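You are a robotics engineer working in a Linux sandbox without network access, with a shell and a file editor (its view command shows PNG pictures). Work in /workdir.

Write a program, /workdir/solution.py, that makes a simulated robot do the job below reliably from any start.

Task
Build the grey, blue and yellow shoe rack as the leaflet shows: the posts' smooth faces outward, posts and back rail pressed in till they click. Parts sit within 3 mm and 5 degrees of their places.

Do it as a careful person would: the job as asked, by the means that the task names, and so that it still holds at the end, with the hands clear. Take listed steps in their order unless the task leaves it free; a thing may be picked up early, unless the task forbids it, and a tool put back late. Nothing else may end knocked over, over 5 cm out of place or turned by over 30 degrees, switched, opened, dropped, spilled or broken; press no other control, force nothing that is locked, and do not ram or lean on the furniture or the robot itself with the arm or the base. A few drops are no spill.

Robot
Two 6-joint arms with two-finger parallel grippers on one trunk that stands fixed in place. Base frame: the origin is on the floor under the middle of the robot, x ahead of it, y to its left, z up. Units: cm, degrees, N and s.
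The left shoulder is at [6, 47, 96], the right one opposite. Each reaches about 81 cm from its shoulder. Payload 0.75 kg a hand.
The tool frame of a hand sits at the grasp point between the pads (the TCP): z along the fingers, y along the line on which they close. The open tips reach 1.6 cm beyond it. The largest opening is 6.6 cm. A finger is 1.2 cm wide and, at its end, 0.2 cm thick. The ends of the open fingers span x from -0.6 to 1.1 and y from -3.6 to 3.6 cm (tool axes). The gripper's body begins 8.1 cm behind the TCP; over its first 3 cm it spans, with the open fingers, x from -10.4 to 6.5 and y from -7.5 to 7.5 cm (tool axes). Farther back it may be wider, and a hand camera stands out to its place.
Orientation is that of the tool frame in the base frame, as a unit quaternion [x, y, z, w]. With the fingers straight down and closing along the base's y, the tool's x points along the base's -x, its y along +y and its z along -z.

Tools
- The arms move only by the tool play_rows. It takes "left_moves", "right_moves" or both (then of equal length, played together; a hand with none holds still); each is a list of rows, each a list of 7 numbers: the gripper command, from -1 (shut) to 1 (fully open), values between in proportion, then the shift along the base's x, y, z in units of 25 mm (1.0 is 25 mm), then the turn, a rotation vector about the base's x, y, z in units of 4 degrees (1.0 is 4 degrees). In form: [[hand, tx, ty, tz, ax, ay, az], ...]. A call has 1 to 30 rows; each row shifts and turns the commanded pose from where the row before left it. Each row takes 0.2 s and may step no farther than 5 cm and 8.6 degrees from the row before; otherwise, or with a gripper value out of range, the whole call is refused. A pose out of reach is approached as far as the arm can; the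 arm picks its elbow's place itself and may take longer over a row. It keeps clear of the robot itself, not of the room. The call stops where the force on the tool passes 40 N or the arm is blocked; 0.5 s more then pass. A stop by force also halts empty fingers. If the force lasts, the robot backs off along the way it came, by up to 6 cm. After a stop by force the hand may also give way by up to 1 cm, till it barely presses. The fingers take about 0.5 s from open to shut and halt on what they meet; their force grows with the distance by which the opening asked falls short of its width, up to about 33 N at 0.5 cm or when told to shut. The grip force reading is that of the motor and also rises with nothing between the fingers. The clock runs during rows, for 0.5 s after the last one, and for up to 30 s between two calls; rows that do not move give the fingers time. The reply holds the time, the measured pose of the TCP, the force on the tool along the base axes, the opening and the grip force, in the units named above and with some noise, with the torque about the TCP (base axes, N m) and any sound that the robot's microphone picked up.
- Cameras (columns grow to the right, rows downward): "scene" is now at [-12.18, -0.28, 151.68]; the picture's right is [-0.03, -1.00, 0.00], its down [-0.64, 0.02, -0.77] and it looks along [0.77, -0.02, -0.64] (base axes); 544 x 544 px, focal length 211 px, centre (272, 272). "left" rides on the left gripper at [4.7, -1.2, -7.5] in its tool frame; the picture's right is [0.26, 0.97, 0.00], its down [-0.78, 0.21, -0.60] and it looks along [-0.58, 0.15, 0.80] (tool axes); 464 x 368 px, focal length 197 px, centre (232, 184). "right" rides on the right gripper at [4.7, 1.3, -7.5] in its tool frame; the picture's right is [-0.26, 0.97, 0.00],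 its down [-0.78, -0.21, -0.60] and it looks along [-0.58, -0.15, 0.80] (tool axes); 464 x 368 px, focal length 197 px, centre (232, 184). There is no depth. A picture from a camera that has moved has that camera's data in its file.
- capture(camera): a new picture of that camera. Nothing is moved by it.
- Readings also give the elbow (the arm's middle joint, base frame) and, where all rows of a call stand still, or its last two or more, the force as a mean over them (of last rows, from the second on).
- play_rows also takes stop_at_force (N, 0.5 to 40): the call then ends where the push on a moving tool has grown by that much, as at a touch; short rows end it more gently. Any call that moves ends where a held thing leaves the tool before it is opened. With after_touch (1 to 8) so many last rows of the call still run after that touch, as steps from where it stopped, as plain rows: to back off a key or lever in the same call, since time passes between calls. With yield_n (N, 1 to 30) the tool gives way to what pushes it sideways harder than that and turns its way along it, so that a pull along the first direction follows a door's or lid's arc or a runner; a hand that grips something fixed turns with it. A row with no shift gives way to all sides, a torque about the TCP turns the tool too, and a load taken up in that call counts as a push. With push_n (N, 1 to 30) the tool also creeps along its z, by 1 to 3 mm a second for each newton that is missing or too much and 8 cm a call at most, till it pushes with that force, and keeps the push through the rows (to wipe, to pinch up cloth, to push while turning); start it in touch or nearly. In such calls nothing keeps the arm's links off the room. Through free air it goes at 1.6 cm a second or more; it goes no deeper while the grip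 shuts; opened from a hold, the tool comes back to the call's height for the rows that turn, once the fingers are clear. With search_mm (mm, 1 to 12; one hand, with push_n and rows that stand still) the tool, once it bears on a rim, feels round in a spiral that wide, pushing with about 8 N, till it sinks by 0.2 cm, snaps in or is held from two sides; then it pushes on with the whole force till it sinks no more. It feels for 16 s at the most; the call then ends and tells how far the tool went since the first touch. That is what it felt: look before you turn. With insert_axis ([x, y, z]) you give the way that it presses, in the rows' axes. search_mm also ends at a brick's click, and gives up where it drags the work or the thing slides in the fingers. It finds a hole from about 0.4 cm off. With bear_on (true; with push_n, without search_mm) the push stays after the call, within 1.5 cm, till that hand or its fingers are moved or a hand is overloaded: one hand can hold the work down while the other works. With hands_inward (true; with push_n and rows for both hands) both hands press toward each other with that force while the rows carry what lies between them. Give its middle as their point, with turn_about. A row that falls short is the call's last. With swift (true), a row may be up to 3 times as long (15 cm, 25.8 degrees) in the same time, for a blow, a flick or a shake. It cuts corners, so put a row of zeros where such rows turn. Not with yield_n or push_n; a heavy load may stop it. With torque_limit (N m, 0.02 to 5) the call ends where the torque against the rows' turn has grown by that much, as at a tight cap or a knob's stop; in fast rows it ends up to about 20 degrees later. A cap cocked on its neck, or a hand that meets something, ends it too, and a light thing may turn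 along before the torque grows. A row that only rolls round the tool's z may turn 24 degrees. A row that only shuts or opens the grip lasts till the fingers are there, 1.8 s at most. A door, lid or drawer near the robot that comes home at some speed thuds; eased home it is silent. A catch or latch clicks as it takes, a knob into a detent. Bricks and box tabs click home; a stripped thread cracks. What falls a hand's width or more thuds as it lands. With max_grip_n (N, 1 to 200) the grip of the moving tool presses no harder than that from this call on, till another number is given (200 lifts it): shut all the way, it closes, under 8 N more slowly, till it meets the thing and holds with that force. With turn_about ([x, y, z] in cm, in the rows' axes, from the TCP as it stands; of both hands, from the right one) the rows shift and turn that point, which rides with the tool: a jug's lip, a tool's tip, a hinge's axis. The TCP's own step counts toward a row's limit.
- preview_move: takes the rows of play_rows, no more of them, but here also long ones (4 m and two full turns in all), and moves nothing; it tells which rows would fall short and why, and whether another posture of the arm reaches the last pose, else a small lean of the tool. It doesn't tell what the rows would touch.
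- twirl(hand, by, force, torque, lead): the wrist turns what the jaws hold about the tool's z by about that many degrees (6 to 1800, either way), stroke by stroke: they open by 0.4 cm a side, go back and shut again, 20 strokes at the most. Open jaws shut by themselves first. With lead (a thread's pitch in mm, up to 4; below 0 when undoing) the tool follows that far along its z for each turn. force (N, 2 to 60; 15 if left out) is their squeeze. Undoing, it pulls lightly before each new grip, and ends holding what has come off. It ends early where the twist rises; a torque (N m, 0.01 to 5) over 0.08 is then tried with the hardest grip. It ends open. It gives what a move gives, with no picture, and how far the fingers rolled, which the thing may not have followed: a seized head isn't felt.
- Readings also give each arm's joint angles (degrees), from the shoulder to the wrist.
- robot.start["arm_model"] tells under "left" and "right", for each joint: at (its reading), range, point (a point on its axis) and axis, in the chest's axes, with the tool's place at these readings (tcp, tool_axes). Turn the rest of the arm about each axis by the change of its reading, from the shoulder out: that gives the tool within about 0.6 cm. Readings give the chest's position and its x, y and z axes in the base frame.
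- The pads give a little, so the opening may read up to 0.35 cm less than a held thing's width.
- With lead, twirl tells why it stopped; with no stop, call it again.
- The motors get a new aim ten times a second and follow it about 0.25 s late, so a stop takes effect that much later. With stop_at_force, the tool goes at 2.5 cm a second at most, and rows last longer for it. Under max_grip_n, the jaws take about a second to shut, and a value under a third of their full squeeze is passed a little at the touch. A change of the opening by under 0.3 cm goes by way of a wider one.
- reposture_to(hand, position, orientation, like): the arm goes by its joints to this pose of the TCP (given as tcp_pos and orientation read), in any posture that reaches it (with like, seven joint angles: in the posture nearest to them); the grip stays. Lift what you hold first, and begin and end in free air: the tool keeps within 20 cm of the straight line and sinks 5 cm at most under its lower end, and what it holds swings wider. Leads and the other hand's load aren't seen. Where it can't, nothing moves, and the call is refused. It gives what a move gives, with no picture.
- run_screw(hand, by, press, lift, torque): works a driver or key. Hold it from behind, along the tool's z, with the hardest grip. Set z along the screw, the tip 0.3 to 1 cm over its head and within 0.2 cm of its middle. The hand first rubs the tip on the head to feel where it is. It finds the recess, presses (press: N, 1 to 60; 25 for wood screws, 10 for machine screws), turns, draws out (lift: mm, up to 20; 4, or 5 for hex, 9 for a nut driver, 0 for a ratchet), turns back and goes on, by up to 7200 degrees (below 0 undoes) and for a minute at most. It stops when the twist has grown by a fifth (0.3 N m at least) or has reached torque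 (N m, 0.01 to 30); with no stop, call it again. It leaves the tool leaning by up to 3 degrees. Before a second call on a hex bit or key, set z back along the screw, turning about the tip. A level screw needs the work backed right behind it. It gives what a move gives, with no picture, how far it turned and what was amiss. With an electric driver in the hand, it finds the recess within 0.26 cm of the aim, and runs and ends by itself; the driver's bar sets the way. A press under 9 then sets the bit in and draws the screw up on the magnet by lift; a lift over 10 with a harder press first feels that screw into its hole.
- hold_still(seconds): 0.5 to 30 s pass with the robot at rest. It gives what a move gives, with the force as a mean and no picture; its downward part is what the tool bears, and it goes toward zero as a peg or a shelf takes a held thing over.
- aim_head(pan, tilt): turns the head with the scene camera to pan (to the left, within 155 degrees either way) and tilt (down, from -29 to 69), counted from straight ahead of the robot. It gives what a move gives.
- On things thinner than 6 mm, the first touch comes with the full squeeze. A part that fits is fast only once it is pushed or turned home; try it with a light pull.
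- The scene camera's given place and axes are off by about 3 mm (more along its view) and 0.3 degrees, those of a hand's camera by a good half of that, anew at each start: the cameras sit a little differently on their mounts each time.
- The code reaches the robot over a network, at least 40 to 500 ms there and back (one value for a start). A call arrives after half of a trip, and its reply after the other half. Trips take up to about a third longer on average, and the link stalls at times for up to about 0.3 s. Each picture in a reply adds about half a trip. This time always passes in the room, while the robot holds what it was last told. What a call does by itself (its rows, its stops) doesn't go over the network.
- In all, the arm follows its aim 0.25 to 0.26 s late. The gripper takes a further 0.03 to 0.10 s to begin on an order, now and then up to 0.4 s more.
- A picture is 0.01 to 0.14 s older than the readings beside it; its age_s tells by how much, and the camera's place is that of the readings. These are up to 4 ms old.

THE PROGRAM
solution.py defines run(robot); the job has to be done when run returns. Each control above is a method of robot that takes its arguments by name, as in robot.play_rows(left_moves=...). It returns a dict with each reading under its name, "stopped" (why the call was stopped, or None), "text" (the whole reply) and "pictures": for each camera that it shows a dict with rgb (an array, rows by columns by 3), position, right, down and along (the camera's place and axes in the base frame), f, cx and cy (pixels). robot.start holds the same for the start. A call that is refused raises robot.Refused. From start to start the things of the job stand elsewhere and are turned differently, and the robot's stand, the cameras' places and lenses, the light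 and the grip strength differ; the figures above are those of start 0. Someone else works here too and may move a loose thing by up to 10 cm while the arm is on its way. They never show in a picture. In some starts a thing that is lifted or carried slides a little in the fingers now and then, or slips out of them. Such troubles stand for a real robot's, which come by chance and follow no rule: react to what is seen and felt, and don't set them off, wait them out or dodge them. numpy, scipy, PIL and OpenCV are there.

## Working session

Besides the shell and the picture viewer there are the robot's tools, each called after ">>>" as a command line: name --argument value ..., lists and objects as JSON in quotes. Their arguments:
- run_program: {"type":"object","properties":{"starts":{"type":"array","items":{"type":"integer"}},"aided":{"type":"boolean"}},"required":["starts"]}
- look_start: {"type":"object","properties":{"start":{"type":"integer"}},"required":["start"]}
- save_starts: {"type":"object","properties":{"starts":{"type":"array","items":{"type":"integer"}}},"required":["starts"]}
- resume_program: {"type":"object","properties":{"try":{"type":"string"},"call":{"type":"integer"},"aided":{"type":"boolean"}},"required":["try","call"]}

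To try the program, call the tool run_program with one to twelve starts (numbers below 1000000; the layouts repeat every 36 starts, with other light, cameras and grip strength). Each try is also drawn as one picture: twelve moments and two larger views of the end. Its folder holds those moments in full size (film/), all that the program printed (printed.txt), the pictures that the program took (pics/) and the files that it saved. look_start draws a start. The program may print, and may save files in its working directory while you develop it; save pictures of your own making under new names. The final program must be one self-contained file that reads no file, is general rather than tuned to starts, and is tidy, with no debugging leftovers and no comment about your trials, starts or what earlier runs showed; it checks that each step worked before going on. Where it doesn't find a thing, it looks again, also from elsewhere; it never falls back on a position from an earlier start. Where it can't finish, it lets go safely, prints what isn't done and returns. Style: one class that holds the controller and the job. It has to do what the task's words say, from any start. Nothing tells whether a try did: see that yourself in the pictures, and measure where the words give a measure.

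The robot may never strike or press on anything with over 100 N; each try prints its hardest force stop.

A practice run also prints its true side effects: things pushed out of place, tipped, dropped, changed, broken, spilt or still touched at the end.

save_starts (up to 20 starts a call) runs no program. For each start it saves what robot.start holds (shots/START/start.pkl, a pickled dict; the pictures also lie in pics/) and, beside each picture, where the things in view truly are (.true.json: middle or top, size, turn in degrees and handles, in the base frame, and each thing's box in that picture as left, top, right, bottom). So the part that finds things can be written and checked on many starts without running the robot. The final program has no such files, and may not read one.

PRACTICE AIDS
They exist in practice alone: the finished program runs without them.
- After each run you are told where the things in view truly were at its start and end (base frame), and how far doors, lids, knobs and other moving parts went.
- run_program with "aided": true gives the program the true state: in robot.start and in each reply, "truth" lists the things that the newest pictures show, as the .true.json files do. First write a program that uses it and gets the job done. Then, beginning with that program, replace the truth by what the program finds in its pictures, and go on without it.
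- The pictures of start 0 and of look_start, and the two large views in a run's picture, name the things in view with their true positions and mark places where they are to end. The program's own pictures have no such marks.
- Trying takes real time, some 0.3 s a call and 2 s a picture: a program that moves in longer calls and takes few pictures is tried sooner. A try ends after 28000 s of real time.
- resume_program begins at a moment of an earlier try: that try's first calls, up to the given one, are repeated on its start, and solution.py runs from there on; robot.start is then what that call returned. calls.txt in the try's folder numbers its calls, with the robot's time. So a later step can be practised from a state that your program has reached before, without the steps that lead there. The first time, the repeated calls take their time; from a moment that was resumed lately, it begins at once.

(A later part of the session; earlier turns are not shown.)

```bash
cd /workdir && cat src/e_core.py src/f_plan.py
```

```text
# ---------------------------------------------------------------- the job

FRICTION = np.array([0.3, 0.62, 0.37, 0.15, 0.15, 0.25])
PLAY = np.array([0.08, 0.09, 0.12, 0.14, 0.14, 0.14])
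ARM_SPREAD = np.r_[0.7, 0.6, 0.8, 1.7, 1.5, 1.7, PLAY]


def lever(T, middle, pivot):
    """Maps a twist in the axes of T about a point in it to one in the base axes about the pivot."""
    R = T[:3, :3]
    return np.block([[R, np.radians(np.cross(R.T, pivot - apply(T, middle))).T], [np.zeros((3, 3)), R]])


def spread(shift, turn):
    return np.diag(np.r_[np.ones(3) * shift, np.ones(3) * turn] ** 2)


MISFIT = {'side post': spread(0.02, 0.15), 'corner post': spread(0.02, 0.15), 'shelf': spread(0.02, 0.08),
          'rail': spread(0.03, 0.15), 'board': spread(0.1, 0.2)}


class ShoeRackJob:
    """Controller and job. One Kalman filter holds the arms' hidden errors, the cameras' mounts and the parts' poses."""

    def __init__(self, robot):
        self.robot, self.rng = robot, np.random.default_rng(0)
        self.cov, self.nodes, self.things, self.arms, self.eyes = np.zeros((0, 0)), [], {}, {}, {}
        for hand in SIDES:
            self.arms[hand] = self.add_node(hand, None, None, np.diag(ARM_SPREAD ** 2), terms=np.zeros(len(ARM_SPREAD)),
                                            side=np.zeros(6), q=None, grip=1.0, held=None)
        self.take_in(robot.start)
        for name, picture in robot.start['pictures'].items():
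            arm = self.arms.get(name)
            mount = inv(arm.read) @ camera_pose(picture) if arm else camera_pose(picture)
            self.eyes[name] = self.add_node(name + ' eye', arm, mount, spread(0.17, 0.2) if arm else spread(0.3, 0.3), mount=mount,
                                            grey=guess_grey(picture, 0.13 if arm else 0.04), taught=False, lens=lens_of(picture))
        self.board = self.add_thing('board', 'board', 'wood', np.eye(4), None)
        self.base = self.add_thing('grey shelf', 'shelf', 'grey', np.eye(4), self.board)
        for name, T in HOLDERS.items():
            colour, kind = name.rstrip(' 12').split(' ', 1)
            self.add_thing(name, kind, colour, T, self.board)
        # Nothing that is yet to be found stands higher than this.
        self.unseen = TABLE + 28

    # ------------------------------------------------------------ what is where

    def add_node(self, name, parent, T, cov, middle=np.zeros(3), **more):
        node = Rec(name=name, parent=parent, T=T, middle=middle, slot=slice(len(self.cov), len(self.cov) + len(cov)), **more)
        self.cov = block_diag(self.cov, cov) if self.nodes else cov
        self.nodes.append(node)
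        return node

    def add_thing(self, name, kind, colour, T, parent):
        model = KINDS[kind]
        self.things[name] = self.add_node(name, parent, T, spread(0.1, 0.7), model.shape.middle, kind=kind, colour=colour,
                                          shape=model.shape, solid=model.solid, known=False, fitted=False, misses=0,
                                          failed_grips=np.zeros(0, int))
        return self.things[name]

    def pose(self, node):
        return node.T if node.parent is None else self.pose(node.parent) @ node.T

    def holder(self, thing):
        """The hand that holds a thing, if any."""
        return next((hand for hand, arm in self.arms.items() if arm.held is thing), None)

    def centre(self, node):
        return apply(self.pose(node), node.middle)

    def slope(self, node, pivot):
        """How a node shifts and turns about the pivot as the filter's state changes."""
        H = np.zeros((6, len(self.cov)))
        while node:
            if node.name in self.arms:
                arm = links(node.name, node.q)
                H[:, node.slot] = np.tile(np.vstack([np.radians(np.cross(arm.axes, pivot - arm.places)).T, arm.axes.T]), 2)
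            else:
                H[:, node.slot] = lever(self.pose(node), node.middle, pivot)
            node = node.parent
        return H

    def doubt(self, node, against, pivot):
        """Covariance of one node's pose against another's."""
        H = self.slope(node, pivot) - self.slope(against, pivot)
        return H @ self.cov @ H.T

    def nudge(self, change):
        for node in self.nodes:
            step = change[node.slot]
            if node.name in self.arms:
                node.terms = node.terms + step
                self.set_reading(node, node.read)
            else:
                node.T = node.T @ moved(np.eye(4), step[:3], step[3:], node.middle)

    def attach(self, node, parent):
        """Let a thing ride with another from now on, or with none."""
        T, pivot = self.pose(node), self.centre(node)
        F = np.eye(len(self.cov))
        F[node.slot] = np.linalg.solve(lever(T, node.middle, pivot), self.slope(node, pivot) - self.slope(parent, pivot))
        self.cov = F @ self.cov @ F.T
        node.parent, node.T = parent, inv(self.pose(parent)) @ T if parent else T

    def put(self, node, parent, T, cov):
        """Forget where a thing was: it is now at T against the parent."""
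        self.cov[node.slot], self.cov[:, node.slot] = 0, 0
        self.cov[node.slot, node.slot] = cov
        node.parent, node.T = parent, T

    def rest(self, thing, T, cov):
        """A thing is now known to rest at a pose in the base frame."""
        self.put(thing, self.board, inv(self.board.T) @ T, cov)
        thing.known = True

    def lose(self, thing, why):
        """Give up on where a thing is; it has to be found anew."""
        if self.holder(thing):
            self.arms[self.holder(thing)].held = None
        self.rest(thing, self.pose(thing), spread(1, 5))
        thing.known = False
        raise Trouble(f'the {thing.name} {why}')

    def loosen(self, node, cov, axes=None):
        """Allow that a thing has moved; cov is in its own axes or the given ones."""
        turn = np.eye(6) if axes is None else np.kron(np.eye(2), self.pose(node)[:3, :3].T @ axes)
        self.cov[node.slot, node.slot] += turn @ cov @ turn.T

    def set_reading(self, arm, read):
        """Take a new tool pose as read. Its joints are off by fixed zero errors and by play that changes as they move."""
        q = joints_for(arm.name, read) + arm.terms[:6] + arm.terms[6:]
        if arm.q is not None:
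            keep, play = np.ones(len(self.cov)), np.arange(arm.slot.stop - 6, arm.slot.stop)
            keep[play] = np.exp(-np.abs(joints_for(arm.name, read) - joints_for(arm.name, arm.read)) / 10)
            self.cov *= np.outer(keep, keep)
            self.cov[play, play] += (1 - keep[play] ** 2) * PLAY ** 2
            arm.terms = arm.terms * keep[arm.slot]
        arm.read, arm.q, arm.T = read, q, links(arm.name, q).T

    def take_in(self, reply):
        self.reply = reply
        for hand, arm in self.arms.items():
            self.set_reading(arm, frame(reply[hand + '_tcp_pos'], Rotation.from_quat(reply[hand + '_orientation']).as_matrix()))
            arm.width, arm.force = reply[hand + '_width'], np.array(reply[hand + '_ft_force'])

    def arm_solid(self, hand, grow=0.0):
        return whole_arm(hand, self.arms[hand].T, self.arms[hand].width, grow)

    def solids(self, skip=()):
        """Everything known that can be in the way, by name."""
        found = {name: carried(self.pose(thing), thing.solid) for name, thing in self.things.items() if thing.known}
        found.update({hand: self.arm_solid(hand) for hand in SIDES})
        return {name: solid for name, solid in found.items() if name not in skip}

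    def keep_out(self):
        """Where the leaflet stands, and the things beyond the board's left end lie."""
        return boxes([(21, 45, 5, 58, -1, 33), (-25, 25, 45, 90, -1, 9)], self.board.T)

    def obstacles(self, skip=()):
        fixed = boxes([(25, 120, -110, 110, 0, self.unseen), (-40, 22, -62, 62, 0, 84), (-40, -4, -18, 18, 84, 165)])
        return joined([fixed, *([self.keep_out()] if self.board.known else []), *self.solids(skip).values()])

    # ------------------------------------------------------------ looking

    def snap(self, camera):
        """A new picture, with the camera's best known pose and what may stand in front of things."""
        eye, arm = self.eyes[camera], self.arms.get(camera)
        picture = self.robot.capture(camera=camera)['pictures'][camera]
        if arm:
            self.set_reading(arm, camera_pose(picture) @ inv(eye.mount))
        else:
            eye.T, eye.mount = camera_pose(picture) @ inv(eye.mount) @ eye.T, camera_pose(picture)
        view = make_view(picture, eye.grey)
        view.eye, view.T = eye, self.pose(eye)
        if arm:
            view.free = clear_of_fingers(view, eye.T, arm.width)
        self.cast_screens(view)
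        return view

    def cast_screens(self, view):
        view.T, view.screens = self.pose(view.eye), self.solids(SIDES)
        view.screens.update({hand: self.arm_solid(hand, 0.15) for hand, arm in self.arms.items() if arm is not view.eye.parent})

    def sight(self, view, things, enough=0.55):
        """Fit things to the newest picture and let the filter learn from those that are found. Gives their sights."""
        self.cast_screens(view)
        sights, sought = ([Rec(view=view, body=thing, T=self.pose(thing), expected=self.pose(thing), pivot=self.centre(thing))
                           for thing in things] for _ in range(2))
        cov = self.sight_cov(sights)
        refine(sights, cov)
        if search(sought, cov, self.rng):
            refine(sought, cov)
            sights = max(sights, sought, key=lambda trial: sum(s.support * np.sqrt(s.count) for s in trial) * (1.04 if trial is sights else 1))
        found = [s for s in sights if s.count >= 15 and s.support >= enough]
        if found and any(s.count and s.support < enough for s in sights):
            refine(found, self.sight_cov(found), (2, 1.5))
        if found:
            self.learn(found)
        return sights

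    def sight_slope(self, sights):
        return np.vstack([self.slope(s.body, s.pivot) - self.slope(s.view.eye, s.pivot) for s in sights])

    def sight_cov(self, sights):
        H = self.sight_slope(sights)
        return H @ self.cov @ H.T + block_diag(*[MISFIT[s.body.kind] for s in sights])

    def learn(self, sights):
        view, total = sights[0].view, np.zeros(len(self.cov))
        info, pull = block_diag(*[s.info for s in sights]), np.concatenate([s.pull for s in sights])
        for _ in range(3):
            back = view.T @ inv(self.pose(view.eye))
            miss = np.concatenate([twist_to(back @ self.pose(s.body), s.T, s.pivot) for s in sights])
            H = self.sight_slope(sights)
            gain = self.cov @ H.T @ np.linalg.inv(np.eye(len(info)) + info @ self.sight_cov(sights))
            change = gain @ (info @ (miss + H @ total) + pull) - total
            total += change
            self.nudge(change)
        self.cov -= gain @ info @ H @ self.cov
        self.cov = (self.cov + self.cov.T) / 2

    # ------------------------------------------------------------ moving

    def riders(self, hand):
        """Spheres that ride with the tool: the hand and what it holds."""
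        arm = self.arms[hand]
        spheres = [hand_spheres(hand, round(arm.width, 1))]
        if arm.held:
            spheres.append(beads(carried(arm.held.T, arm.held.solid), 1.2 if arm.held.kind == 'shelf' else 0.55))
        return np.vstack(spheres)

    def play(self, moves, **options):
        """Play the rows given for each hand. Gives why the arms stopped early, if they did."""
        for first in range(0, max(map(len, moves.values())), 30):
            self.take_in(self.robot.play_rows(**{hand + '_moves': np.array(rows[first:first + 30]).tolist() for hand, rows in moves.items()},
                                              **options))
            for arm in self.arms.values():
                if arm.held and arm.width < 0.25:
                    self.lose(arm.held, 'has slipped out of the fingers')
            if self.reply['stopped']:
                break
        return self.reply['stopped']

    def rows_along(self, hand, path):
        """Rows that go through the postures and then rest, leading each joint by its friction."""
        arm = self.arms[hand]
        aims = [arm.q + FRICTION * arm.side]
        for before, q in zip([arm.q, *path], path):
            arm.side = np.clip(arm.side + np.sign(q - before) * ramp(np.abs(q - before), 0.02, 0.1) * 2, -1, 1)
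            aims.append(q + FRICTION * arm.side)
        poses, rows = links(hand, np.array(aims) - arm.terms[:6] - arm.terms[6:]).T, []
        for A, B in zip(poses, poses[1:]):
            shift, turn = gap(A, B)
            count = int(max(norm(shift) / 4.9, norm(turn) / 8.5)) + 1
            rows += [np.r_[arm.grip, shift / 2.5 / count, turn / 4 / count]] * count
        return rows + [np.r_[arm.grip, np.zeros(6)]] * 2

    def follow(self, hand, path, **options):
        return self.play({hand: self.rows_along(hand, path)}, **options)

    def paced(self, hand, postures, step):
        """Postures along a fine path, a row apart, starting and ending gently."""
        poses = links(hand, postures).T
        turns = np.degrees(Rotation.from_matrix(poses[1:, :3, :3] @ np.swapaxes(poses[:-1, :3, :3], 1, 2)).magnitude())
        cost = np.max([norm(np.diff(poses[:, :3, 3], axis=0)), turns / 2, np.abs(np.diff(postures, axis=0)).max(1) / 3], 0)
        gone = np.r_[0, np.cumsum(cost + 1e-9)]
        count = int(np.ceil(gone[-1] / step)) + (2 if gone[-1] > 2.5 else 0)
        speed = np.minimum(np.minimum(np.arange(count) + 1, count - np.arange(count)) / 3, 1)
        return np.column_stack([np.interp(gone[-1] * np.cumsum(speed) / speed.sum(), gone, column) for column in postures.T])

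    def travel(self, hand, T, skip=()):
        """Go to a pose by a clear way."""
        arm, goal = self.arms[hand], joints_for(hand, T)
        solid, spheres = self.obstacles([hand, arm.held and arm.held.name, *skip]), self.riders(hand)
        stops = route(hand, arm.q, goal, lambda q: room_for(hand, q, spheres, solid, 2.6), self.rng) if slack(goal) > -6 else None
        if stops is None:
            raise Trouble(f'no way for the {hand} arm')
        if self.follow(hand, np.vstack([self.paced(hand, strides(a, b, 1.5), 4.0) for a, b in zip(stops, stops[1:])])):
            raise Trouble(f'the {hand} arm was stopped: {self.reply["stopped"]}')

    def slide(self, hand, T, step=1.5, **options):
        """Go to a pose in a straight line."""
        start = self.arms[hand].T
        shift, turn = gap(start, T)
        count = int(max(norm(shift), norm(turn) / 2) / step) + 1
        return self.follow(hand, [joints_for(hand, between(start, T, (k + 1) / count)) for k in range(count)], **options)

    def settle(self, hand, T, within=0.12, tries=3, point=np.zeros(3)):
        """Close in on a pose till a point of the tool is within so many cm of its place."""
        for _ in range(tries):
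            now = self.arms[hand].T
            if norm(apply(now, point) - apply(T, point)) < within and norm(gap(now, T)[1]) < 5 * within:
                break
            self.slide(hand, T)

    def set_grip(self, hand, width, **options):
        arm = self.arms[hand]
        arm.grip = float(np.clip(width / 3.3 - 1, -1, 1))
        self.play({hand: [np.r_[arm.grip, np.zeros(6)]] * 2}, **options)

    # ------------------------------------------------------------ choosing grips and places

    def tool_costs(self, hand, thing, poses, tools, widths, give=0.0):
        """What each tool pose against a part costs if that rests at the first pose and is held at the others; inf where
        it won't do. The margins are less by give."""
        tools = np.array(poses) @ tools[:, None]
        q = joints_for(hand, np.concatenate([tools, *[backed(tools[:, :1], back) for back in (1.2, 2.6, BACK)]], 1))
        loose, cost = slack(q).min(1) + 4 * give, np.full(len(tools), np.inf)
        solid = self.obstacles([thing.name, *SIDES])
        for width in np.unique(widths[loose > 1]):
            some = np.flatnonzero((loose > 1) & (widths == width))
            spheres = hand_spheres(hand, opening_for(width))
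            # The fingertips may come close to things; the rest of the hand needs more room.
            depth = -spheres[:, 2]
            spheres = spheres + np.outer(0.25 * ramp(depth, -1, 1) + (0.55 + give / 2) * ramp(depth, 2, 8) - give, (0, 0, 0, 1))
            room = room_for(hand, q[some].reshape(-1, 6), spheres, solid, 1.5).reshape(len(some), -1).min(1)
            cost[some] = np.where(room > 0.05, 0.8 * (1 - ramp(room, 0, 1.2)) + 1.2 * (1 - ramp(loose[some], 1, 14)), np.inf)
        return cost

    def pick_costs(self, hand, thing, daring, T):
        """For each grip, what it costs to take a part that rests at T with it, and the best tool pose for that."""
        grips, picks = grips_of(thing.kind), picks_of(thing.kind, daring > 0)
        # The fingertips may touch what the part lies on.
        poses = [frame(0.4 * EZ) @ T, frame(3 * EZ) @ T]
        each = picks.cost + self.tool_costs(hand, thing, poses, picks.T, picks.width, 0.35 * max(daring - 1, 0))
        cost, tools = np.full(len(grips.width), np.inf), grips.T.copy()
        for k in np.argsort(-each):
            cost[picks.grip[k]], tools[picks.grip[k]] = each[k], picks.T[k]
        return grips.hold + cost + 2.5 * np.bincount(thing.failed_grips, minlength=len(cost)), tools

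    def can_pick(self, thing, daring, T):
        return any(np.isfinite(self.pick_costs(hand, thing, daring, T)[0]).any() for hand in SIDES)

    def meeting(self, thing, tools, widths):
        """A pose in the air at which both hands can hold a part, by the given tool poses against it."""
        count, board = 1500, self.board.T[:3, 3]
        ways = {hand: tool[:3, 2] for hand, tool in tools.items()}
        across = unit(ways['right'] - ways['left'])
        onward = unit(np.cross(across, np.cross(ways['right'] + ways['left'] + 1e-3, across)))
        turns = spin(1, self.rng.uniform(-180, 180, count) * (1 if ways['left'] @ ways['right'] < -0.6 else 0.35) + 40)
        turns = Rotation.from_rotvec(self.rng.normal(size=(count, 3)) * 18, degrees=True).as_matrix() @ turns
        places = self.rng.uniform((board[0] - 10, -12, 86), (board[0] + 12, 12, 124), (count, 3))
        poses = frame(places, turns @ np.array([onward, across, np.cross(onward, across)])) @ frame(-thing.middle)
        q = {hand: joints_for(hand, np.stack([poses @ tool, backed(poses @ tool, BACK)], 1)) for hand, tool in tools.items()}
        loose = np.minimum(slack(q['left']), slack(q['right'])).min(1)
        score = np.minimum(loose, 22) - 0.25 * places[:, 2] - 0.3 * np.abs(places[:, 0] - board[0])
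        if thing.kind == 'shelf':
            score -= 25 * (1 - np.abs(poses[:, 2, 2]))
        best = np.flatnonzero(loose > 6)
        best = best[np.argsort(-score[best])[:200]]
        solid, part = self.obstacles([thing.name, *SIDES]), beads(thing.solid, 1.2)
        for some in (best[:30], best[30:]):
            if len(some):
                room = [room_for(hand, q[hand][some, k], hand_spheres(hand, opening_for(widths[hand])), solid) for hand in SIDES for k in (0, 1)]
                clear = np.min([*room, clearance(apply(poses[some], part[:, :3]), part[:, 3], solid)], 0) > 3
                if clear.any():
                    return poses[some[clear.argmax()]]
        return None

    def chain_of_grips(self, thing, goals, daring):
        """The cheapest chain of grips, from hand to hand, that brings a part to one of the goals (each a list of poses)."""
        grips, hands = grips_of(thing.kind), list(SIDES)
        n = len(grips.width)
        cost = np.zeros((2 * n + 2, 2 * n + 2))
        source, sink, tools = 2 * n, 2 * n + 1, np.concatenate([grips.T, grips.T])
        passing = lambda room: np.where(room > 0.6, 3 + grips.hold + 1.5 * (1 - ramp(room, 0.6, 2)), 0)
        cost[:n, n:source] = cost[n:source, :n] = passing(grips.apart)
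        first = tools.copy()
        for k, hand in enumerate(hands):
            own, others = slice(k * n, k * n + n), slice(n - k * n, 2 * n - k * n)
            if self.arms[hand].held is thing:
                held = k * n + thing.grip
                tools[held] = first[held] = inv(thing.T)
                cost[source, held], cost[held, others] = 1, passing(room_beside(grips, tools[held], grips.width[thing.grip]))
            elif not self.holder(thing):
                cost[source, own], first[own] = self.pick_costs(hand, thing, daring, self.pose(thing))
            placing = [grips.press + self.tool_costs(hand, thing, goal, tools[own], grips.width) for goal in goals]
            cost[own, sink] = 1 + (np.min(placing, 0) if goals else 0)
            if self.arms[hand].held is thing and goals:
                cost[held, sink] = 1 + grips.press[thing.grip] + self.goal_costs(thing, goals).min()
        cost[~np.isfinite(cost)] = 0
        cost[source] += cost[source] > 0
        meetings = {}
        for _ in range(40):
            lengths, before = dijkstra(cost, indices=source, return_predecessors=True)
            if not np.isfinite(lengths[sink]):
                break
            chain = [before[sink]]
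            while before[chain[0]] != source:
                chain.insert(0, before[chain[0]])
            for a, b in zip(chain, chain[1:]):
                if (a, b) not in meetings:
                    meetings[a, b] = self.meeting(thing, {hands[k // n]: tools[k] for k in (a, b)}, {hands[k // n]: grips.width[k % n] for k in (a, b)})
                if meetings[a, b] is None:
                    cost[a, b] = cost[b, a] = 0
                    break
            else:
                poses = [self.pose(thing)] + [meetings[pair] for pair in zip(chain, chain[1:])]
                steps = [Rec(hand=hands[k // n], grip=k % n, tool=(first if k == chain[0] else tools)[k], T=T) for k, T in zip(chain, poses)]
                return Rec(cost=lengths[sink] + 3 * daring, steps=steps)
        return None

    def plan_grips(self, thing, goals, most=3):
        """A chain of grips, with as little daring in the pick as will do; None if there is none."""
        for daring in range(1 if self.holder(thing) else most + 1):
            plan = self.chain_of_grips(thing, goals, daring)
            if plan:
                return plan
        return None

    def goal_costs(self, part, goals):
        """What each goal costs with the grip in which a part is held."""
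        tool, width = inv(part.T)[None], grips_of(part.kind).width[[part.grip]]
        return np.concatenate([self.tool_costs(self.holder(part), part, goal, tool, width, 0.4) for goal in goals])

    def viewpoint(self, hand, points, skip, near, avoid=None, keep_off=(), steep=0.55):
        """A clear tool pose from which the hand's camera sees the points well."""
        count, arm, at = 5000, self.arms[hand], points.mean(0)
        if not arm.held and arm.grip < 1:
            self.set_grip(hand, 6.6)
        way = unit(self.rng.normal(size=(count, 3)) * (1, 1, 0.7) + unit(at - shoulder(hand)) * (1, 1, 0) - 2 * steep ** 2 * EZ)
        down = unit(np.cross(way, np.cross(self.rng.normal(size=(count, 3)) - 0.7 * EZ, way)))
        R = np.stack([down, np.cross(way, down), way], -1) @ spin(1, self.rng.uniform(6, 30, count))
        distance = near + 28 * self.rng.uniform(size=count) ** 2.5
        eyes = at - way * distance[:, None]
        tools = frame(eyes - R @ self.eyes[hand].T[:3, 3], R)
        q = joints_for(hand, tools)
        score = -distance / near - norm(q - arm.q) / 400 - 6 * steep * np.maximum(np.abs(way[:, 2] + steep) - 0.15, 0)
        if avoid is not None:
            score -= 3 * (way @ avoid) ** 2
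        best, eye = np.flatnonzero(slack(q) > 5), self.eyes[hand]
        uv = pixels(eye.lens, apply(inv(tools[best] @ eye.T), points))
        score[best] += 3 * np.mean(lookup(clear_of_fingers(eye.lens, eye.T, arm.width), uv) * inside(eye.lens, uv, 12), -1)
        best = best[np.argsort(-score[best])]
        solid = joined([self.obstacles([hand, arm.held and arm.held.name]), *keep_off])
        screens, choice = joined(self.solids([hand, *skip]).values()), None
        for first in range(0, len(best), 60):
            if choice and choice[0] > score[best[first]] - 0.3:
                break
            some = best[first:first + 60]
            for k in some[room_for(hand, q[some], self.riders(hand), solid) > 2.8][:20]:
                merit = score[k] - 3 * shadowed(eyes[k], points, screens).mean()
                if choice is None or merit > choice[0]:
                    choice = merit, tools[k]
        if choice is None:
            raise Trouble(f'no viewpoint for the {hand} camera')
        return choice[1]
```

```bash
cd /workdir && cat src/g_hands.py src/h_fit.py
```

```text
    # ------------------------------------------------------------ taking and passing

    def landmarks(self, view, but):
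        """The few resting things that fix the camera's pose best."""
        ranked = []
        for thing in self.things.values():
            if thing.known and thing not in but and not self.holder(thing) and thing.kind != 'board':
                points = apply(self.pose(thing), thing.shape.V[::max(len(thing.shape.V) // 25, 1)])
                size = {'shelf': 4, 'rail': 1.5}.get(thing.kind, 1) / norm(self.centre(thing) - view.T[:3, 3])
                ranked.append((size * in_sight(view, points, [thing.name]).mean(), thing))
        return [thing for merit, thing in sorted(ranked, key=lambda pair: -pair[0])[:3] if merit > 0.005]

    def look(self, camera, *things):
        """Take a picture and find the things in it, one after the other. Gives their sights."""
        view = self.snap(camera)
        marks = self.landmarks(view, things)
        if marks:
            self.sight(view, marks)
        return [self.sight(view, [thing])[0] for thing in things]

    def confirm(self, camera, *things):
        """Look at things. Of one that isn't as expected allow that it has moved; if that doesn't help, it is lost."""
        for amount in (2.5, 5, 0):
            odd = [s.body for s in self.look(camera, *things) if s.count >= 30 and s.support < 0.55 - 0.12 * s.body.misses]
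            if not odd:
                return
            if amount:
                self.unsettle(odd[0], amount)
        thing = odd[0]
        thing.misses += 1
        if self.holder(thing):
            thing.known = False
            raise Trouble(f'the {thing.name} has shifted in the fingers')
        self.lose(self.base if thing.fitted else thing, 'has been moved')

    def unsettle(self, thing, amount):
        """Allow that a thing has slid and swung: in the fingers, with the rack on the board, or where it lies."""
        if self.holder(thing):
            T = thing.parent.T
            turn = np.linalg.solve(lever(self.pose(thing), thing.middle, T[:3, 3]), lever(T, np.zeros(3), T[:3, 3]))
            self.loosen(thing, amount ** 2 * turn @ spread((0.12, 0.05, 0.12), (1.5, 3.0, 2.0)) @ turn.T)
        elif thing.fitted or thing is self.base:
            self.loosen(self.base, amount ** 2 * spread((0.5, 0.5, 0), (0, 0, 1.5)))
        else:
            self.loosen(thing, amount ** 2 * spread((0.25, 0.25, 0.08), 2), np.eye(3))

    def park(self, hand):
        home = frame((26, -40 * SIDES[hand], 116), np.diag([-1.0, 1, -1]))
        if norm(gap(self.arms[hand].T, home)[0]) > 3:
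            self.travel(hand, home)

    def reach_for(self, thing, step):
        """Bring an open hand before its grip on a part and look. Tells whether the part is still as the step took it to be."""
        self.set_grip(step.hand, opening_for(grips_of(thing.kind).width[step.grip]))
        before = self.pose(thing) @ step.tool
        self.travel(step.hand, backed(before, BACK))
        self.confirm(step.hand, thing)
        shift, turn = gap(before, self.pose(thing) @ step.tool)
        return norm(shift) < 1 and norm(turn) < 8

    def take(self, thing, step):
        """Close the hand on a part that lies, stands or is held by the other hand."""
        hand, arm, giver, grips = step.hand, self.arms[step.hand], self.holder(thing), grips_of(thing.kind)
        aim, tool, width = self.pose(thing) @ step.tool, grips.T[step.grip], grips.width[step.grip]
        self.settle(hand, backed(aim, BACK - 0.5), 0.2, 2)
        stopped = self.slide(hand, aim, stop_at_force=15)
        if not stopped:
            self.settle(hand, aim, tries=2 if gap(arm.T, aim)[0] @ aim[:3, 2] < 0.3 else 1)
        if gap(arm.T, aim)[0] @ aim[:3, 2] < 0.8:
            self.set_grip(hand, 0)
        if arm.grip > -1 or arm.width < 0.25 or abs(arm.width - width) > 0.75:
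            self.let_go(hand, width)
            self.unsettle(thing, 3)
            thing.failed_grips = np.append(thing.failed_grips, [step.grip, step.grip ^ 1])
            raise Trouble(f'the {hand} hand has missed the {thing.name}')
        held = inv(arm.T) @ self.pose(thing)
        # The pads centre the part and lay it flat between them; along them it stays as it was.
        shift, turn = gap(np.eye(4), held @ tool)
        self.put(thing, arm, frame(shift * (1, 0, 1), rot(turn * (0, 1, 0))) @ inv(tool), np.zeros((6, 6)))
        arm.held, thing.grip = thing, step.grip
        self.unsettle(thing, 1 + norm(turn * (1, 0, 1)) / 25)
        if giver:
            self.let_go(giver)

    def let_go(self, hand, width=0.0):
        """Open the hand and draw it back, as far as the arm can."""
        arm = self.arms[hand]
        arm.held = None
        if arm.grip == -1:
            self.set_grip(hand, opening_for(max(arm.width, width)))
        ways = [moved(backed(arm.T, back), rise * EZ) for back, rise in ((BACK, 0), (3, 0), (2, 0), (1, 1))]
        self.slide(hand, next((T for T in ways if slack(joints_for(hand, T)) > -2), ways[-1]))

    def lift(self, hand, height):
        self.slide(hand, moved(self.arms[hand].T, height * EZ), 1.0)

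    def fetch(self, thing, goals):
        """Get a part into the hand, and the grip, that can take it to one of the goals."""
        for turn in range(8):
            plan, holder = self.plan_grips(thing, goals), self.holder(thing)
            if not plan and (holder or self.can_pick(thing, 3, self.pose(thing))):
                raise Trouble(f'no grip takes the {thing.name} to its place')
            if not plan:
                self.coax(thing)
            elif not holder:
                step = plan.steps[0]
                self.park(other(step.hand))
                if self.reach_for(thing, step) or turn >= 2:
                    self.take(thing, step)
                    self.lift(step.hand, 6.5 if thing.kind == 'shelf' else 3.5)
                    self.look(step.hand, thing)
            elif len(plan.steps) > 1:
                step = plan.steps[1]
                self.park(step.hand)
                self.travel(holder, step.T @ inv(thing.T))
                self.reach_for(thing, step)
                self.take(thing, step)
            else:
                return holder
        raise Trouble(f'the {thing.name} does not come to sit right in the hand')

    # ------------------------------------------------------------ fitting parts

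    def watch(self, part, below, points, final):
        """With the free hand look at a held part, and the shelf below it, from a new side; keep off its way to the final pose."""
        arm, eye = part.parent, other(part.parent.name)
        before = unit(points.mean(0) - self.pose(self.eyes[eye])[:3, 3])
        keep_off = [whole_arm(arm.name, final @ inv(part.T), arm.width)]
        for _ in range(3):
            try:
                self.travel(eye, self.viewpoint(eye, points, [part.name, below.name], 17, before, keep_off))
                break
            except Trouble:
                before = None
                if not part.known:
                    raise
        self.confirm(eye, below, part)

    def push(self, hand, T, force, step):
        """Go toward a pose while pressing down. Tells whether a click was heard."""
        self.slide(hand, T, step, push_n=force, insert_axis=[0, 0, -1])
        return 'snap' in (self.reply.get('heard') or '')

    def draw_in(self, part, place, entry):
        """Draw a leaning part over the shelf till a peg drops in, then right it and press. Tells whether it clicked."""
        arm, way, hole = part.parent, place[:3, :3] @ entry.way, apply(place, entry.tip + PEG * EZ)
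        tip = lambda: apply(self.pose(part), entry.tip)
        landing = min(tip()[2], hole[2] + 0.1)
        for _ in range(5):
            rest = (hole + 0.8 * way - tip()) * (1, 1, 0)
            if self.push(arm.name, moved(arm.T, rest * min(1, 0.5 / norm(rest))), 3, 0.1):
                return True
            self.log('  stroke', place[:3, :3].T @ (tip() - hole))
            if tip()[2] < landing - 0.3 or rest @ way < 0.35:
                break
        if tip()[2] > landing - 0.15:
            return False
        for force in (3, 8):
            pivot = np.r_[tip()[:2], hole[2]]
            if self.push(arm.name, moved(arm.T, 0.05 * way, gap(self.pose(part), place)[1], pivot), force, 0.35):
                return True
            if self.push(arm.name, arm.T, force + 2, 1):
                return True
            self.log('  upright', place[:3, :3].T @ (tip() - hole))
            if not hole[2] - PEG - 0.3 < tip()[2] < hole[2] - 0.5:
                break
        return False

    def press_in(self, part, below, site, entry):
        """Land a held part, leaning, just short of its holes and draw it in; try again till it clicks."""
        arm = part.parent
        hand, eye, bias = arm.name, other(arm.name), np.zeros(3)
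        place = lambda: self.pose(below) @ site
        aim = lambda height: frame(-bias) @ place() @ leant(entry, height) @ inv(part.T)
        watch = lambda: self.watch(part, below, apply(place(), KINDS[part.kind].telling), place())
        self.park(eye)
        self.travel(hand, aim(2.0))
        self.unsettle(part, 0.7)
        watch()
        for attempt in range(9):
            self.slide(hand, aim(0.9))
            if attempt % 3 == 0:
                watch()
            else:
                self.confirm(eye, below, part)
            self.settle(hand, aim(0.4), 0.15, 2, apply(part.T, entry.tip))
            self.slide(hand, aim(-0.15), 0.2)
            miss = (apply(self.pose(part), entry.tip) - apply(place() @ leant(entry, 0), entry.tip)) * (1, 1, 0)
            self.log('landed', attempt, place()[:3, :3].T @ miss)
            bias = bias + 0.5 * miss
            if norm(miss) < 0.35:
                if self.draw_in(part, place(), entry):
                    return
                self.unsettle(below, 0.8)
                self.slide(hand, moved(arm.T, (place()[2, 3] + 0.9 - apply(self.pose(part), entry.tip)[2]) * EZ), 0.5)
                self.unsettle(part, 0.7)
                self.confirm(eye, below, part)
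        raise Trouble(f'the {part.name} does not go in')

    def goals_at(self, part, place):
        """The poses that a hand must be able to give a part, for each way of fitting it at a place."""
        if part.kind == 'shelf':
            return [[place, frame(3 * EZ) @ place]]
        return [[place, place @ leant(entry, 0.5)] for entry in KINDS[part.kind].entries]

    def mount(self, parts, sites, below):
        """Click one of some like parts in at one of the free sites of a shelf: whichever is in hand, or easiest."""
        parts = [part for part in parts if self.holder(part)] or [part for part in parts if not part.fitted]
        sites = [site for site in sites if not any(thing.fitted and thing.parent is below and norm(gap(thing.T, site)[0]) < 2
                                                   for thing in self.things.values())]
        for most in (0, 3):
            choices = [(self.plan_grips(part, self.goals_at(part, self.pose(below) @ site), most=most), part, site) for part in parts for site in sites]
            choices = [choice for choice in choices if choice[0]]
            if choices:
                break
        _, part, site = min(choices, key=lambda choice: choice[0].cost, default=(None, parts[0], sites[0]))
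        goals = self.goals_at(part, self.pose(below) @ site)
        hand = self.fetch(part, goals)
        self.press_in(part, below, site, KINDS[part.kind].entries[self.goal_costs(part, goals).argmin()])
        self.put(part, below, site, spread(0.02, 0.1))
        part.fitted = True
        self.let_go(hand)
        self.unsettle(below, 1)
        self.look(other(hand), below, part)

    def lay_shelf(self, shelf, below):
        """Rest a shelf on the posts' tabs and circle it about till it drops over them."""
        place = lambda x, y, z: self.pose(below) @ frame((x, y, POST + THICK + z))
        tabs = np.array([(11.4, 11.9, 0), (-11.4, 11.9, 0), (12.1, -5.5, 0), (-12.1, -5.5, 0)])
        seated = lambda: np.all(np.abs(apply(inv(place(0, 0, 0)) @ self.pose(shelf), tabs) - tabs) < (0.5, 0.5, 0.45))
        hand = self.fetch(shelf, self.goals_at(shelf, place(0, 0, 0)))
        eye, aim = other(hand), lambda *shift: place(*shift) @ inv(shelf.T)
        watch = lambda: self.watch(shelf, below, apply(place(0, 0, -1), tabs), place(0, 0, 0))
        self.park(eye)
        self.travel(hand, aim(0, 0, 4))
        self.unsettle(shelf, 1)
        watch()
        for attempt in range(6):
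            self.settle(hand, aim(0, 0, 2.3), 0.15, 2, shelf.T[:3, 3])
            self.unsettle(shelf, 0.3)
            watch()
            self.settle(hand, aim(0, 0, 1.8), 0.15, 2, shelf.T[:3, 3])
            self.slide(hand, aim(0, 0, 1.2), 0.2)
            steps = np.linspace(0, np.pi, 28)[1:]
            spiral = [aim(r * np.cos(6 * a), r * np.sin(6 * a), 1.2) for a, r in zip(steps, 0.55 * np.sqrt(np.abs(np.sin(steps))))]
            self.follow(hand, joints_for(hand, np.array(spiral)), push_n=2, insert_axis=[0, 0, -1])
            self.unsettle(shelf, 0.6)
            self.unsettle(below, 0.4)
            self.confirm(eye, below, shelf)
            self.log('spiral', apply(inv(place(0, 0, 0)) @ self.pose(shelf), tabs)[:, 2], (inv(place(0, 0, 0)) @ self.pose(shelf))[:2, 3])
            if seated():
                break
            self.lift(hand, place(0, 0, 2.3)[2, 3] - self.pose(shelf)[2, 3])
        else:
            raise Trouble(f'the {shelf.name} does not drop over the tabs')
        self.attach(shelf, below)
        self.let_go(hand)
        self.loosen(shelf, spread(0.2, 0.7))
        self.unsettle(below, 0.5)
        self.look(eye, below, shelf)
        self.log('released', apply(inv(place(0, 0, 0)) @ self.pose(shelf), tabs)[:, 2], (inv(place(0, 0, 0)) @ self.pose(shelf))[:2, 3])
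        if not seated():
            raise Trouble(f'the {shelf.name} has not stayed in its place')
        self.put(shelf, below, frame((0, 0, POST + THICK)), spread(0.05, 0.15))
        shelf.fitted = True
```

```bash
cd /workdir && cat src/k_base.py; cat dev/dry2.sh dev/dry.py /tmp/d.py
```

```text
    # ------------------------------------------------------------ placing the grey shelf

    def base_course(self):
        """Poses by way of which the grey shelf gets to where both arms can build on it; none if it is there already."""
        now, on_board = self.pose(self.base), self.board.T
        home = on_board @ upright(-4, np.clip(-on_board[1, 3], -3, 3), THICK, 90)
        turn, course = gap(now, home)[1], [now]
        if norm(turn) > 11:
            # Only midway between the holders do its corners pass them.
            pivot = apply(on_board, (-4 - np.clip(on_board[0, 3] - 49, 0, 4), 0.3, THICK))
            centred = frame(pivot, now[:3, :3])
            course += [centred] * int(np.any(np.abs(pivot - now[:3, 3]) > (2.5, 1.3, 1)))
            course += [moved(centred, turn=turn * k) for k in np.linspace(0, 1, int(norm(turn) / 15) + 2)[1:]]
        return course[1:] + [home] * int(norm(gap(course[-1], home)[0]) > 2)

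    def in_the_way(self):
        """The loose parts that the grey shelf would meet on its course, or that the rack would later make hard to get at."""
        poses = [self.pose(self.base), *self.base_course()]
        slabs = [carried(between(A, B, k), self.base.solid) for A, B in zip(poses, poses[1:]) for k in (0, 0.3, 0.7, 1)]
        found = []
        for thing in self.things.values():
            if thing.known and thing.name in HOLDERS and norm(gap(inv(self.board.T) @ self.pose(thing), HOLDERS[thing.name])[0]) > 1.5:
                spheres = beads(carried(self.pose(thing), thing.solid))
                room = lambda solid: clearance(spheres[None, :, :3], spheres[:, 3], solid, 6)[0]
                if self.holder(thing) or slabs and room(joined(slabs)) < 1.2 or thing.colour != 'grey' and room(carried(poses[-1], self.base.solid)) < 5:
                    found.append(thing)
        return sorted(found, key=lambda thing: not self.holder(thing))

    def set_aside(self, thing):
        """Lay a loose part down on the bare table beyond the board's right end, where it is easy to take again."""
        count, spine, spheres = 1500, KINDS[thing.kind].spine[:3, :3], beads(thing.solid, 0.55)
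        faces = spin(2, 180 * self.rng.integers(2, size=count) + (90 if thing.kind == 'rail' else 0))
        resting = spin(2, self.rng.uniform(0, 360, count)) @ rot((0, 90, 0)) @ faces
        # It may be let go a little askew, and settles by itself.
        askew = self.rng.normal(size=(count, 2))
        spots = apply(self.board.T, self.rng.uniform((-8, -74, 0), (16, -52, 0), (count, 3)))
        resting, poses = (frame(spots, R @ spine.T) @ frame(-thing.middle) for R in (resting, resting @ spin(2, 20 * askew[:, 0]) @ spin(0, 8 * askew[:, 1])))
        for T in (resting, poses):
            T[:, 2, 3] += TABLE - apply(T, thing.shape.V)[..., 2].min(1)
        others = joined(self.solids([thing.name, *SIDES]).values())
        free = np.flatnonzero(clearance(apply(poses, spheres[:, :3]), spheres[:, 3], others, 5) > 4.5)
        hand = self.fetch(thing, [[frame(1.5 * EZ) @ T] for T in resting[free[:16]]])
        tools, riders = poses[free] @ inv(thing.T), self.riders(hand)
        rise = TABLE - (apply(tools, riders[:, :3])[..., 2] - riders[:, 3]).min(1)
        tools[:, 2, 3] += np.clip(rise, 0, 1.5)
        cost = self.tool_costs(hand, thing, [frame(0.5 * EZ), frame(4 * EZ)], tools, np.full(len(free), grips_of(thing.kind).width[thing.grip]))
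        cost += norm(askew[free]) + rise
        cost = {k: cost[k] + self.pick_costs(hand, thing, 0, resting[free[k]])[0].min() for k in np.argsort(cost)[:20]}
        k = min(cost, key=cost.get)
        if not np.isfinite(cost[k]):
            raise Trouble(f'there is no spot for the {thing.name}')
        self.travel(hand, frame(4 * EZ) @ tools[k])
        self.slide(hand, frame(0.3 * EZ) @ tools[k], 0.5, stop_at_force=10)
        self.rest(thing, resting[free[k]], spread(0.5, 6))
        self.let_go(hand)
        self.confirm(hand, thing)

    def fingertips(self, hand, count=400):
        """Random ways to hold the shut hand, tips down, with the lowest point at the origin; and the hand's spheres in each."""
        R = Rotation.from_rotvec(self.rng.uniform(-45, 45, (count, 3)) * (1, 1, 0), degrees=True).as_matrix() @ np.diag([-1.0, 1, -1])
        R, spheres = R @ spin(2, self.rng.uniform(0, 360, count)), hand_spheres(hand, 0.0)
        points, radii = apply(frame(rotation=R), spheres[:, :3]), spheres[:, 3]
        lowest = (points[..., 2] - radii).argmin(1)
        tips = points[np.arange(count), lowest] - np.outer(radii[lowest], EZ)
        points = points - tips[:, None]
        keep = (points[..., 2] - radii)[:, spheres[:, 2] < -3].min(1) > 1.8
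        return frame(-tips, R)[keep], points[keep], radii

    def drag(self, thing, points, shifts):
        """Press the shut fingertips on one of some points on top of a resting thing, and draw it along by the first shift that can be made."""
        T = self.pose(thing)
        for shift in shifts:
            way, choices = [frame(step) @ T for step in (3 * EZ, 0.4 * EZ, shift + 0.4 * EZ, shift + 3 * EZ)], []
            for hand in SIDES:
                tools = frame(np.array(points)[:, None]) @ self.fingertips(hand)[0]
                tools = tools.reshape(-1, 4, 4)
                cost = self.tool_costs(hand, thing, way, inv(T) @ tools, np.full(len(tools), -OPENING)) + 3 * (1 + tools[:, 2, 2])
                cost += 0.15 * norm(np.cross(backed(tools, -1.6)[:, :3, 3] - self.centre(thing), unit(shift)))
                choices.append((cost.min(), hand, inv(T) @ tools[cost.argmin()]))
            cost, hand, tool = min(choices, key=lambda choice: choice[0])
            if np.isfinite(cost):
                break
        else:
            raise Trouble(f'the {thing.name} lies where no hand can move it')
        self.log('drag', hand, thing.name, shift, (T @ tool)[:3, 2])
        self.park(other(hand))
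        self.set_grip(hand, 0)
        self.travel(hand, frame(3 * EZ) @ T @ tool)
        self.confirm(hand, thing)
        self.slide(hand, frame(0.3 * EZ) @ self.pose(thing) @ tool, 0.7, stop_at_force=12)
        self.push(hand, self.arms[hand].T, 4, 1)
        start = self.arms[hand].T
        self.push(hand, moved(start, shift), 4, 0.6)
        self.rest(thing, moved(self.pose(thing), gap(start, self.arms[hand].T)[0] * (0.85, 0.85, 0)), spread(0.03, 0.03))
        self.lift(hand, 6)
        self.unsettle(thing, 3)
        self.confirm(hand, thing)
        self.log('dragged', *gap(T, self.pose(thing)))

    def coax(self, thing):
        """Drag a part that can't be gripped where it lies toward where it can."""
        T, spheres = self.pose(thing), beads(thing.solid, 0.38)
        points, solid = apply(T, spheres[:, :3]), self.obstacles([thing.name, *SIDES])
        room = lambda shift: clearance((points + shift + 0.4 * EZ)[None], spheres[:, 3], solid)[0]
        shifts = [length * rot((0, 0, angle)) @ EX for length in (4, 8, 12) for angle in range(0, 360, 30)]
        shifts = [shift for shift in shifts if all(room(k * shift) > min(room(0), 0.2) - 0.15 for k in (0.2, 0.4, 0.7, 1))]
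        costs = [min(self.pick_costs(hand, thing, 1, frame(shift) @ T)[0].min() for hand in SIDES) + norm(shift) / 6 for shift in shifts]
        tops = [points[np.argmax(points[:, 2] - 3 * norm((points - spot)[:, :2]))] + 0.38 * EZ
                for spot in apply(T @ KINDS[thing.kind].spine, np.outer((-5, -2.5, 0, 2.5, 5), EZ))]
        self.drag(thing, tops, [shifts[k] for k in np.argsort(costs) if np.isfinite(costs[k])])

    def bearings(self, poses, edge, offsets):
        """For each hand, tool poses by which the shut fingertips come to bear on opposite edges of the grey shelf, go with it
        through the poses and leave it; None if the arms can't."""
        options = {}
        for hand, k, along in zip(SIDES, (edge, edge + 2), offsets):
            side, (tools, points, radii) = upright(0, 0, 0, 90 * k), self.fingertips(hand)
            above = np.maximum(points[..., 2] + 0.55 - THICK, 0)
            out = np.where(above < radii, np.sqrt(np.abs(radii ** 2 - above ** 2)) - points[..., 0], -np.inf).max(1)
            tools = side @ frame(np.outer((DEEP if k % 2 else WIDE) + out - 0.45, EX) + (0, along, 0.55 - THICK)) @ tools
            beside = lambda pose, rise: pose @ frame(1.5 * side[:3, 0] + rise * EZ)
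            way = [beside(poses[0], 4), beside(poses[0], 0), *poses, beside(poses[-1], 0), beside(poses[-1], 4)]
            cost = self.tool_costs(hand, self.base, way, tools, np.full(len(tools), -OPENING)) + 3 * (1 + tools[:, 2, 2])
            options[hand] = [np.array(way) @ tools[i] for i in np.argsort(cost)[:8] if np.isfinite(cost[i])]
            if not options[hand]:
                return None
        for i, k in sorted(np.ndindex(len(options['left']), len(options['right'])), key=sum):
            left, right = options['left'][i], options['right'][k]
            if all(room_for('left', joints_for('left', A[None]), hand_spheres('left', 0.0), whole_arm('right', B, 0.0))[0] > 2 for A, B in zip(left, right)):
                return {'left': left, 'right': right}
        return None

    def turn_base(self, ends):
        """Turn the grey shelf between the fingertips of both hands, to the first of the poses that they can get it to."""
        now = self.pose(self.base)
        for end in ends:
            shift, turn = gap(now, end)
            poses = [moved(now, shift * min(3 * k, 1), turn * k) for k in np.linspace(0, 1, 7)]
            offsets = np.sign(turn[2]) * np.array([(6.5, 6.5), (3.5, 3.5), (9, 9), (0, 9), (9, 0)])
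            ways = next(filter(None, (self.bearings(poses, edge, pair) for pair in offsets for edge in range(4))), None)
            if ways:
                break
        else:
            raise Trouble('the grey shelf cannot be taken between the hands')
        self.log('shove', shift, turn[2], {hand: (way[2][:3, 3], way[2][:3, 2]) for hand, way in ways.items()})
        self.park('right')
        for hand, way in ways.items():
            self.set_grip(hand, 0)
            self.travel(hand, way[0])
        for hand in ways:
            self.confirm(hand, self.base)
        if norm(gap(now, self.pose(self.base))[0]) > 1.5:
            return
        ways = {hand: self.pose(self.base) @ inv(now) @ way for hand, way in ways.items()}
        for hand, way in ways.items():
            self.settle(hand, way[0], tries=1)
            self.slide(hand, way[1], 1, stop_at_force=12)
            self.settle(hand, way[1], 0.2, 1)
        counts, rows = [3] + [int(norm(turn) / 18) + 1] * 6 + [2, 3], {}
        for hand, way in ways.items():
            path = [between(A, B, (k + 1) / count) for A, B, count in zip(way[1:], way[2:], counts) for k in range(count)]
            rows[hand] = self.rows_along(hand, joints_for(hand, np.array(path)))
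        longest = max(map(len, rows.values()))
        stopped = self.play({hand: some + some[-1:] * (longest - len(some)) for hand, some in rows.items()})
        self.rest(self.base, between(now, end, 0.5 if stopped else 1), spread((1.2, 1.2, 0.03), (0.03, 0.03, 15 if stopped else 6)))
        self.confirm('scene', self.base)
        self.unsettle(self.base, 1)
        self.confirm('left', self.base)
        self.log('shoved', *gap(end, self.pose(self.base)), stopped)

    def place_base(self):
        """Clear the way for the grey shelf, and slide and turn it to where the rack can be built."""
        for thing in self.in_the_way():
            if self.holder(thing) or self.can_pick(thing, 3, self.pose(thing)):
                self.set_aside(thing)
        for _ in range(14):
            now, course = self.pose(self.base), self.base_course()
            if not course:
                self.base.fitted = True
                return
            shift, turn = gap(now, course[0])
            if norm(turn) < 1 or len(course) == 1 and norm(shift) > 2:
                self.drag(self.base, [now[:3, 3] + k * unit(shift) * (1, 1, 0) for k in (0, 4)], [k * shift * (1, 1, 0) for k in (1, 0.5)])
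            else:
                self.turn_base([pose for pose in course[4::-1] if norm(gap(course[0], pose)[0]) < 0.1])
        raise Trouble('the grey shelf does not get to its place')

    # ------------------------------------------------------------ the job as a whole

    def inspect(self, part):
        """Find out with the free hand how a part sits in the other."""
        arm, views = part.parent, []
        part.known = True
        for _ in range(3):
            views.append(self.view_of(other(arm.name), self.centre(part), 20))
        if part.kind == 'shelf':
            best = self.fit(views, part, self.pose(part), spread(1.5, 8))
        else:
            best = self.turned_fits(views, part, [self.pose(part) @ KINDS[part.kind].spine])[0]
        if best.support > 0.5:
            self.put(part, arm, inv(arm.T) @ best.T, spread(0.3, 2))

    def recover(self):
        """After a mishap get the hands clear, and find again whatever was lost."""
        for hand, arm in self.arms.items():
            if room_for(hand, arm.q[None], self.riders(hand), self.obstacles([hand, arm.held and arm.held.name]))[0] < 1.5:
                if arm.held:
                    self.lift(hand, 3)
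                else:
                    self.let_go(hand)
        for hand, arm in self.arms.items():
            if not arm.held:
                self.park(hand)
        self.unsettle(self.base, 1)
        if not self.base.known:
            self.find_base(self.snap('scene'))
        for thing in self.things.values():
            if not thing.known and self.holder(thing):
                self.inspect(thing)
            elif not thing.known:
                self.unseen = TABLE + 12
                try:
                    self.find(thing, [self.anchor(self.snap('scene'))])
                finally:
                    self.unseen = TABLE

    def persist(self, step, done):
        """Take a step till it is done, recovering from what goes wrong on the way."""
        mishaps, shaken = 0, False
        while shaken or not done():
            try:
                if shaken:
                    self.recover()
                    shaken = False
                else:
                    step()
            except (Trouble, self.robot.Refused) as trouble:
                self.log('TROUBLE', trouble)
                mishaps, shaken = mishaps + 1, True
                if mishaps >= 10:
                    raise Trouble(str(trouble)) from trouble

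    def build(self):
        """Build the rack in the leaflet's order."""
        self.persist(self.place_base, lambda: self.base.fitted)
        below = self.base
        for colour, above in (('grey', 'blue shelf'), ('blue', 'yellow shelf')):
            for kind, site in (('corner post', corner_site), ('side post', side_site)):
                posts = [self.things[f'{colour} {kind} {k}'] for k in (1, 2)]
                self.persist(lambda: self.mount(posts, [site(1), site(-1)], below), lambda: all(post.fitted for post in posts))
            shelf = self.things[above]
            self.persist(lambda: self.lay_shelf(shelf, below), lambda: shelf.fitted)
            below = shelf
        rail = self.things['yellow rail']
        self.persist(lambda: self.mount([rail], [frame((0, DEEP, 0))], below), lambda: rail.fitted)
#!/bin/bash
cd /workdir; (timeout 500 python3 dev/dry.py "NS=($1,); exec(open('/tmp/d.py').read())" > /tmp/o1 2>&1 &  timeout 500 python3 dev/dry.py "NS=($2,); exec(open('/tmp/d.py').read())" > /tmp/o2 2>&1; wait); cat /tmp/o1 /tmp/o2 | cut -c1-200
# kinematic dry run without vision
exec(open('/workdir/dev/plan.py').read().split("if __name__=='__main__':\n    t_=time.time(); exec(sys")[0])
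os.chdir('/tmp/fake'); G['FRICTION']*=0
class Dry(Dev):
    pics=deep=False; verbose=False
    def look(s,c,*t): return []
    def log(s,*a):
        s.lines=getattr(s,'lines',[])+[(s.n(),a)]
        if s.verbose: print('   [%d]'%s.n(),*a,flush=True)
        if a[0]=='TROUBLE':
            for n,b in [l for l in s.lines if l[1][0] not in ('  width','landed','released')][-s.tail:]: print('   [%d]'%n,*b)
            print('   ',[f.name for f in traceback.extract_tb(a[1].__traceback__)]); raise KeyError(str(a[1]))
    tail=7
    def mark(s,*a): s.log('MARK',*a)
    def dump(s,*a): pass
    def set_grip(s,h,w,**o):
        s.fake.wid[h]=w if w else getattr(s,'expect',0); super().set_grip(h,w,**o)
    def take(s,th,st):
        s.expect=grips_of(th.kind).width[st.grip]; s.takes+=1
        try: super().take(th,st)
        finally: s.expect=0
    def draw_in(s,part,place,entry): s.slide(part.parent.name,place@inv(part.T)); return True
    def follow(s,h,path,**o):
        r=super().follow(h,path,**o)
        if o.get('push_n')==2: s.slide(h,moved(s.arms[h].T,-1.2*EZ))
        return r
    def travel(s,*a):
        t0=time.time(); n=len(s.robot.calls); super().travel(*a); s.tt=getattr(s,'tt',[])+[(time.time()-t0,sum(len(v) for c in s.robot.calls[n:] for v in c[1].values()))]
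    def plan_grips(s,th,*a,**k):
        p=super().plan_grips(th,*a,**k)
        if p and 'most' not in k: s.log('plan',show(s,th,p))
        return p
    def turn_base(s,c): s.shoves+=1; super().turn_base(c)
    def drag(s,*c): s.shoves+=10; super().drag(*c)
class F2(Fake):
    def play_rows(s,**k):
        r=super().play_rows(**k)
        for h in SIDES: r[h+'_width']=s.r[h+'_width']=s.wid[h]
        return r
def dry(j,verbose=False):
    d=Dry(F2(0)); d.fake=f=d.robot.robot; f.wid={h:6.6 for h in SIDES}; d.load(j.state()); d.verbose=verbose; d.takes=d.shoves=0; d.unseen=TABLE
    for h,a in d.arms.items():
        f.r[h+'_tcp_pos']=a.read[:3,3]; f.r[h+'_orientation']=Rot.from_matrix(a.read[:3,:3]).as_quat(); f.r[h+'_width']=6.6
    for t in d.things.values(): t.misses=0
    return d
if __name__=='__main__':
    t_=time.time(); exec(sys.argv[1]); print('%.1f s'%(time.time()-t_))
for n in NS:
    d=dry(state('026_start%d'%n)); t0=time.time(); r=''
    try: d.build()
    except KeyError as e: r='FAIL %s'%e
    print(n,r,'shoves',d.shoves,'takes',d.takes,'calls',d.n(),'%.0f s'%(time.time()-t0),'travel cpu sum %.0f max %.0f rows mean %.0f max %d'%(*(f(d.tt,0)[i] for i,f in ((0,np.sum),(0,np.max),(1,np.mean),(1,np.max))),),flush=True)
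```

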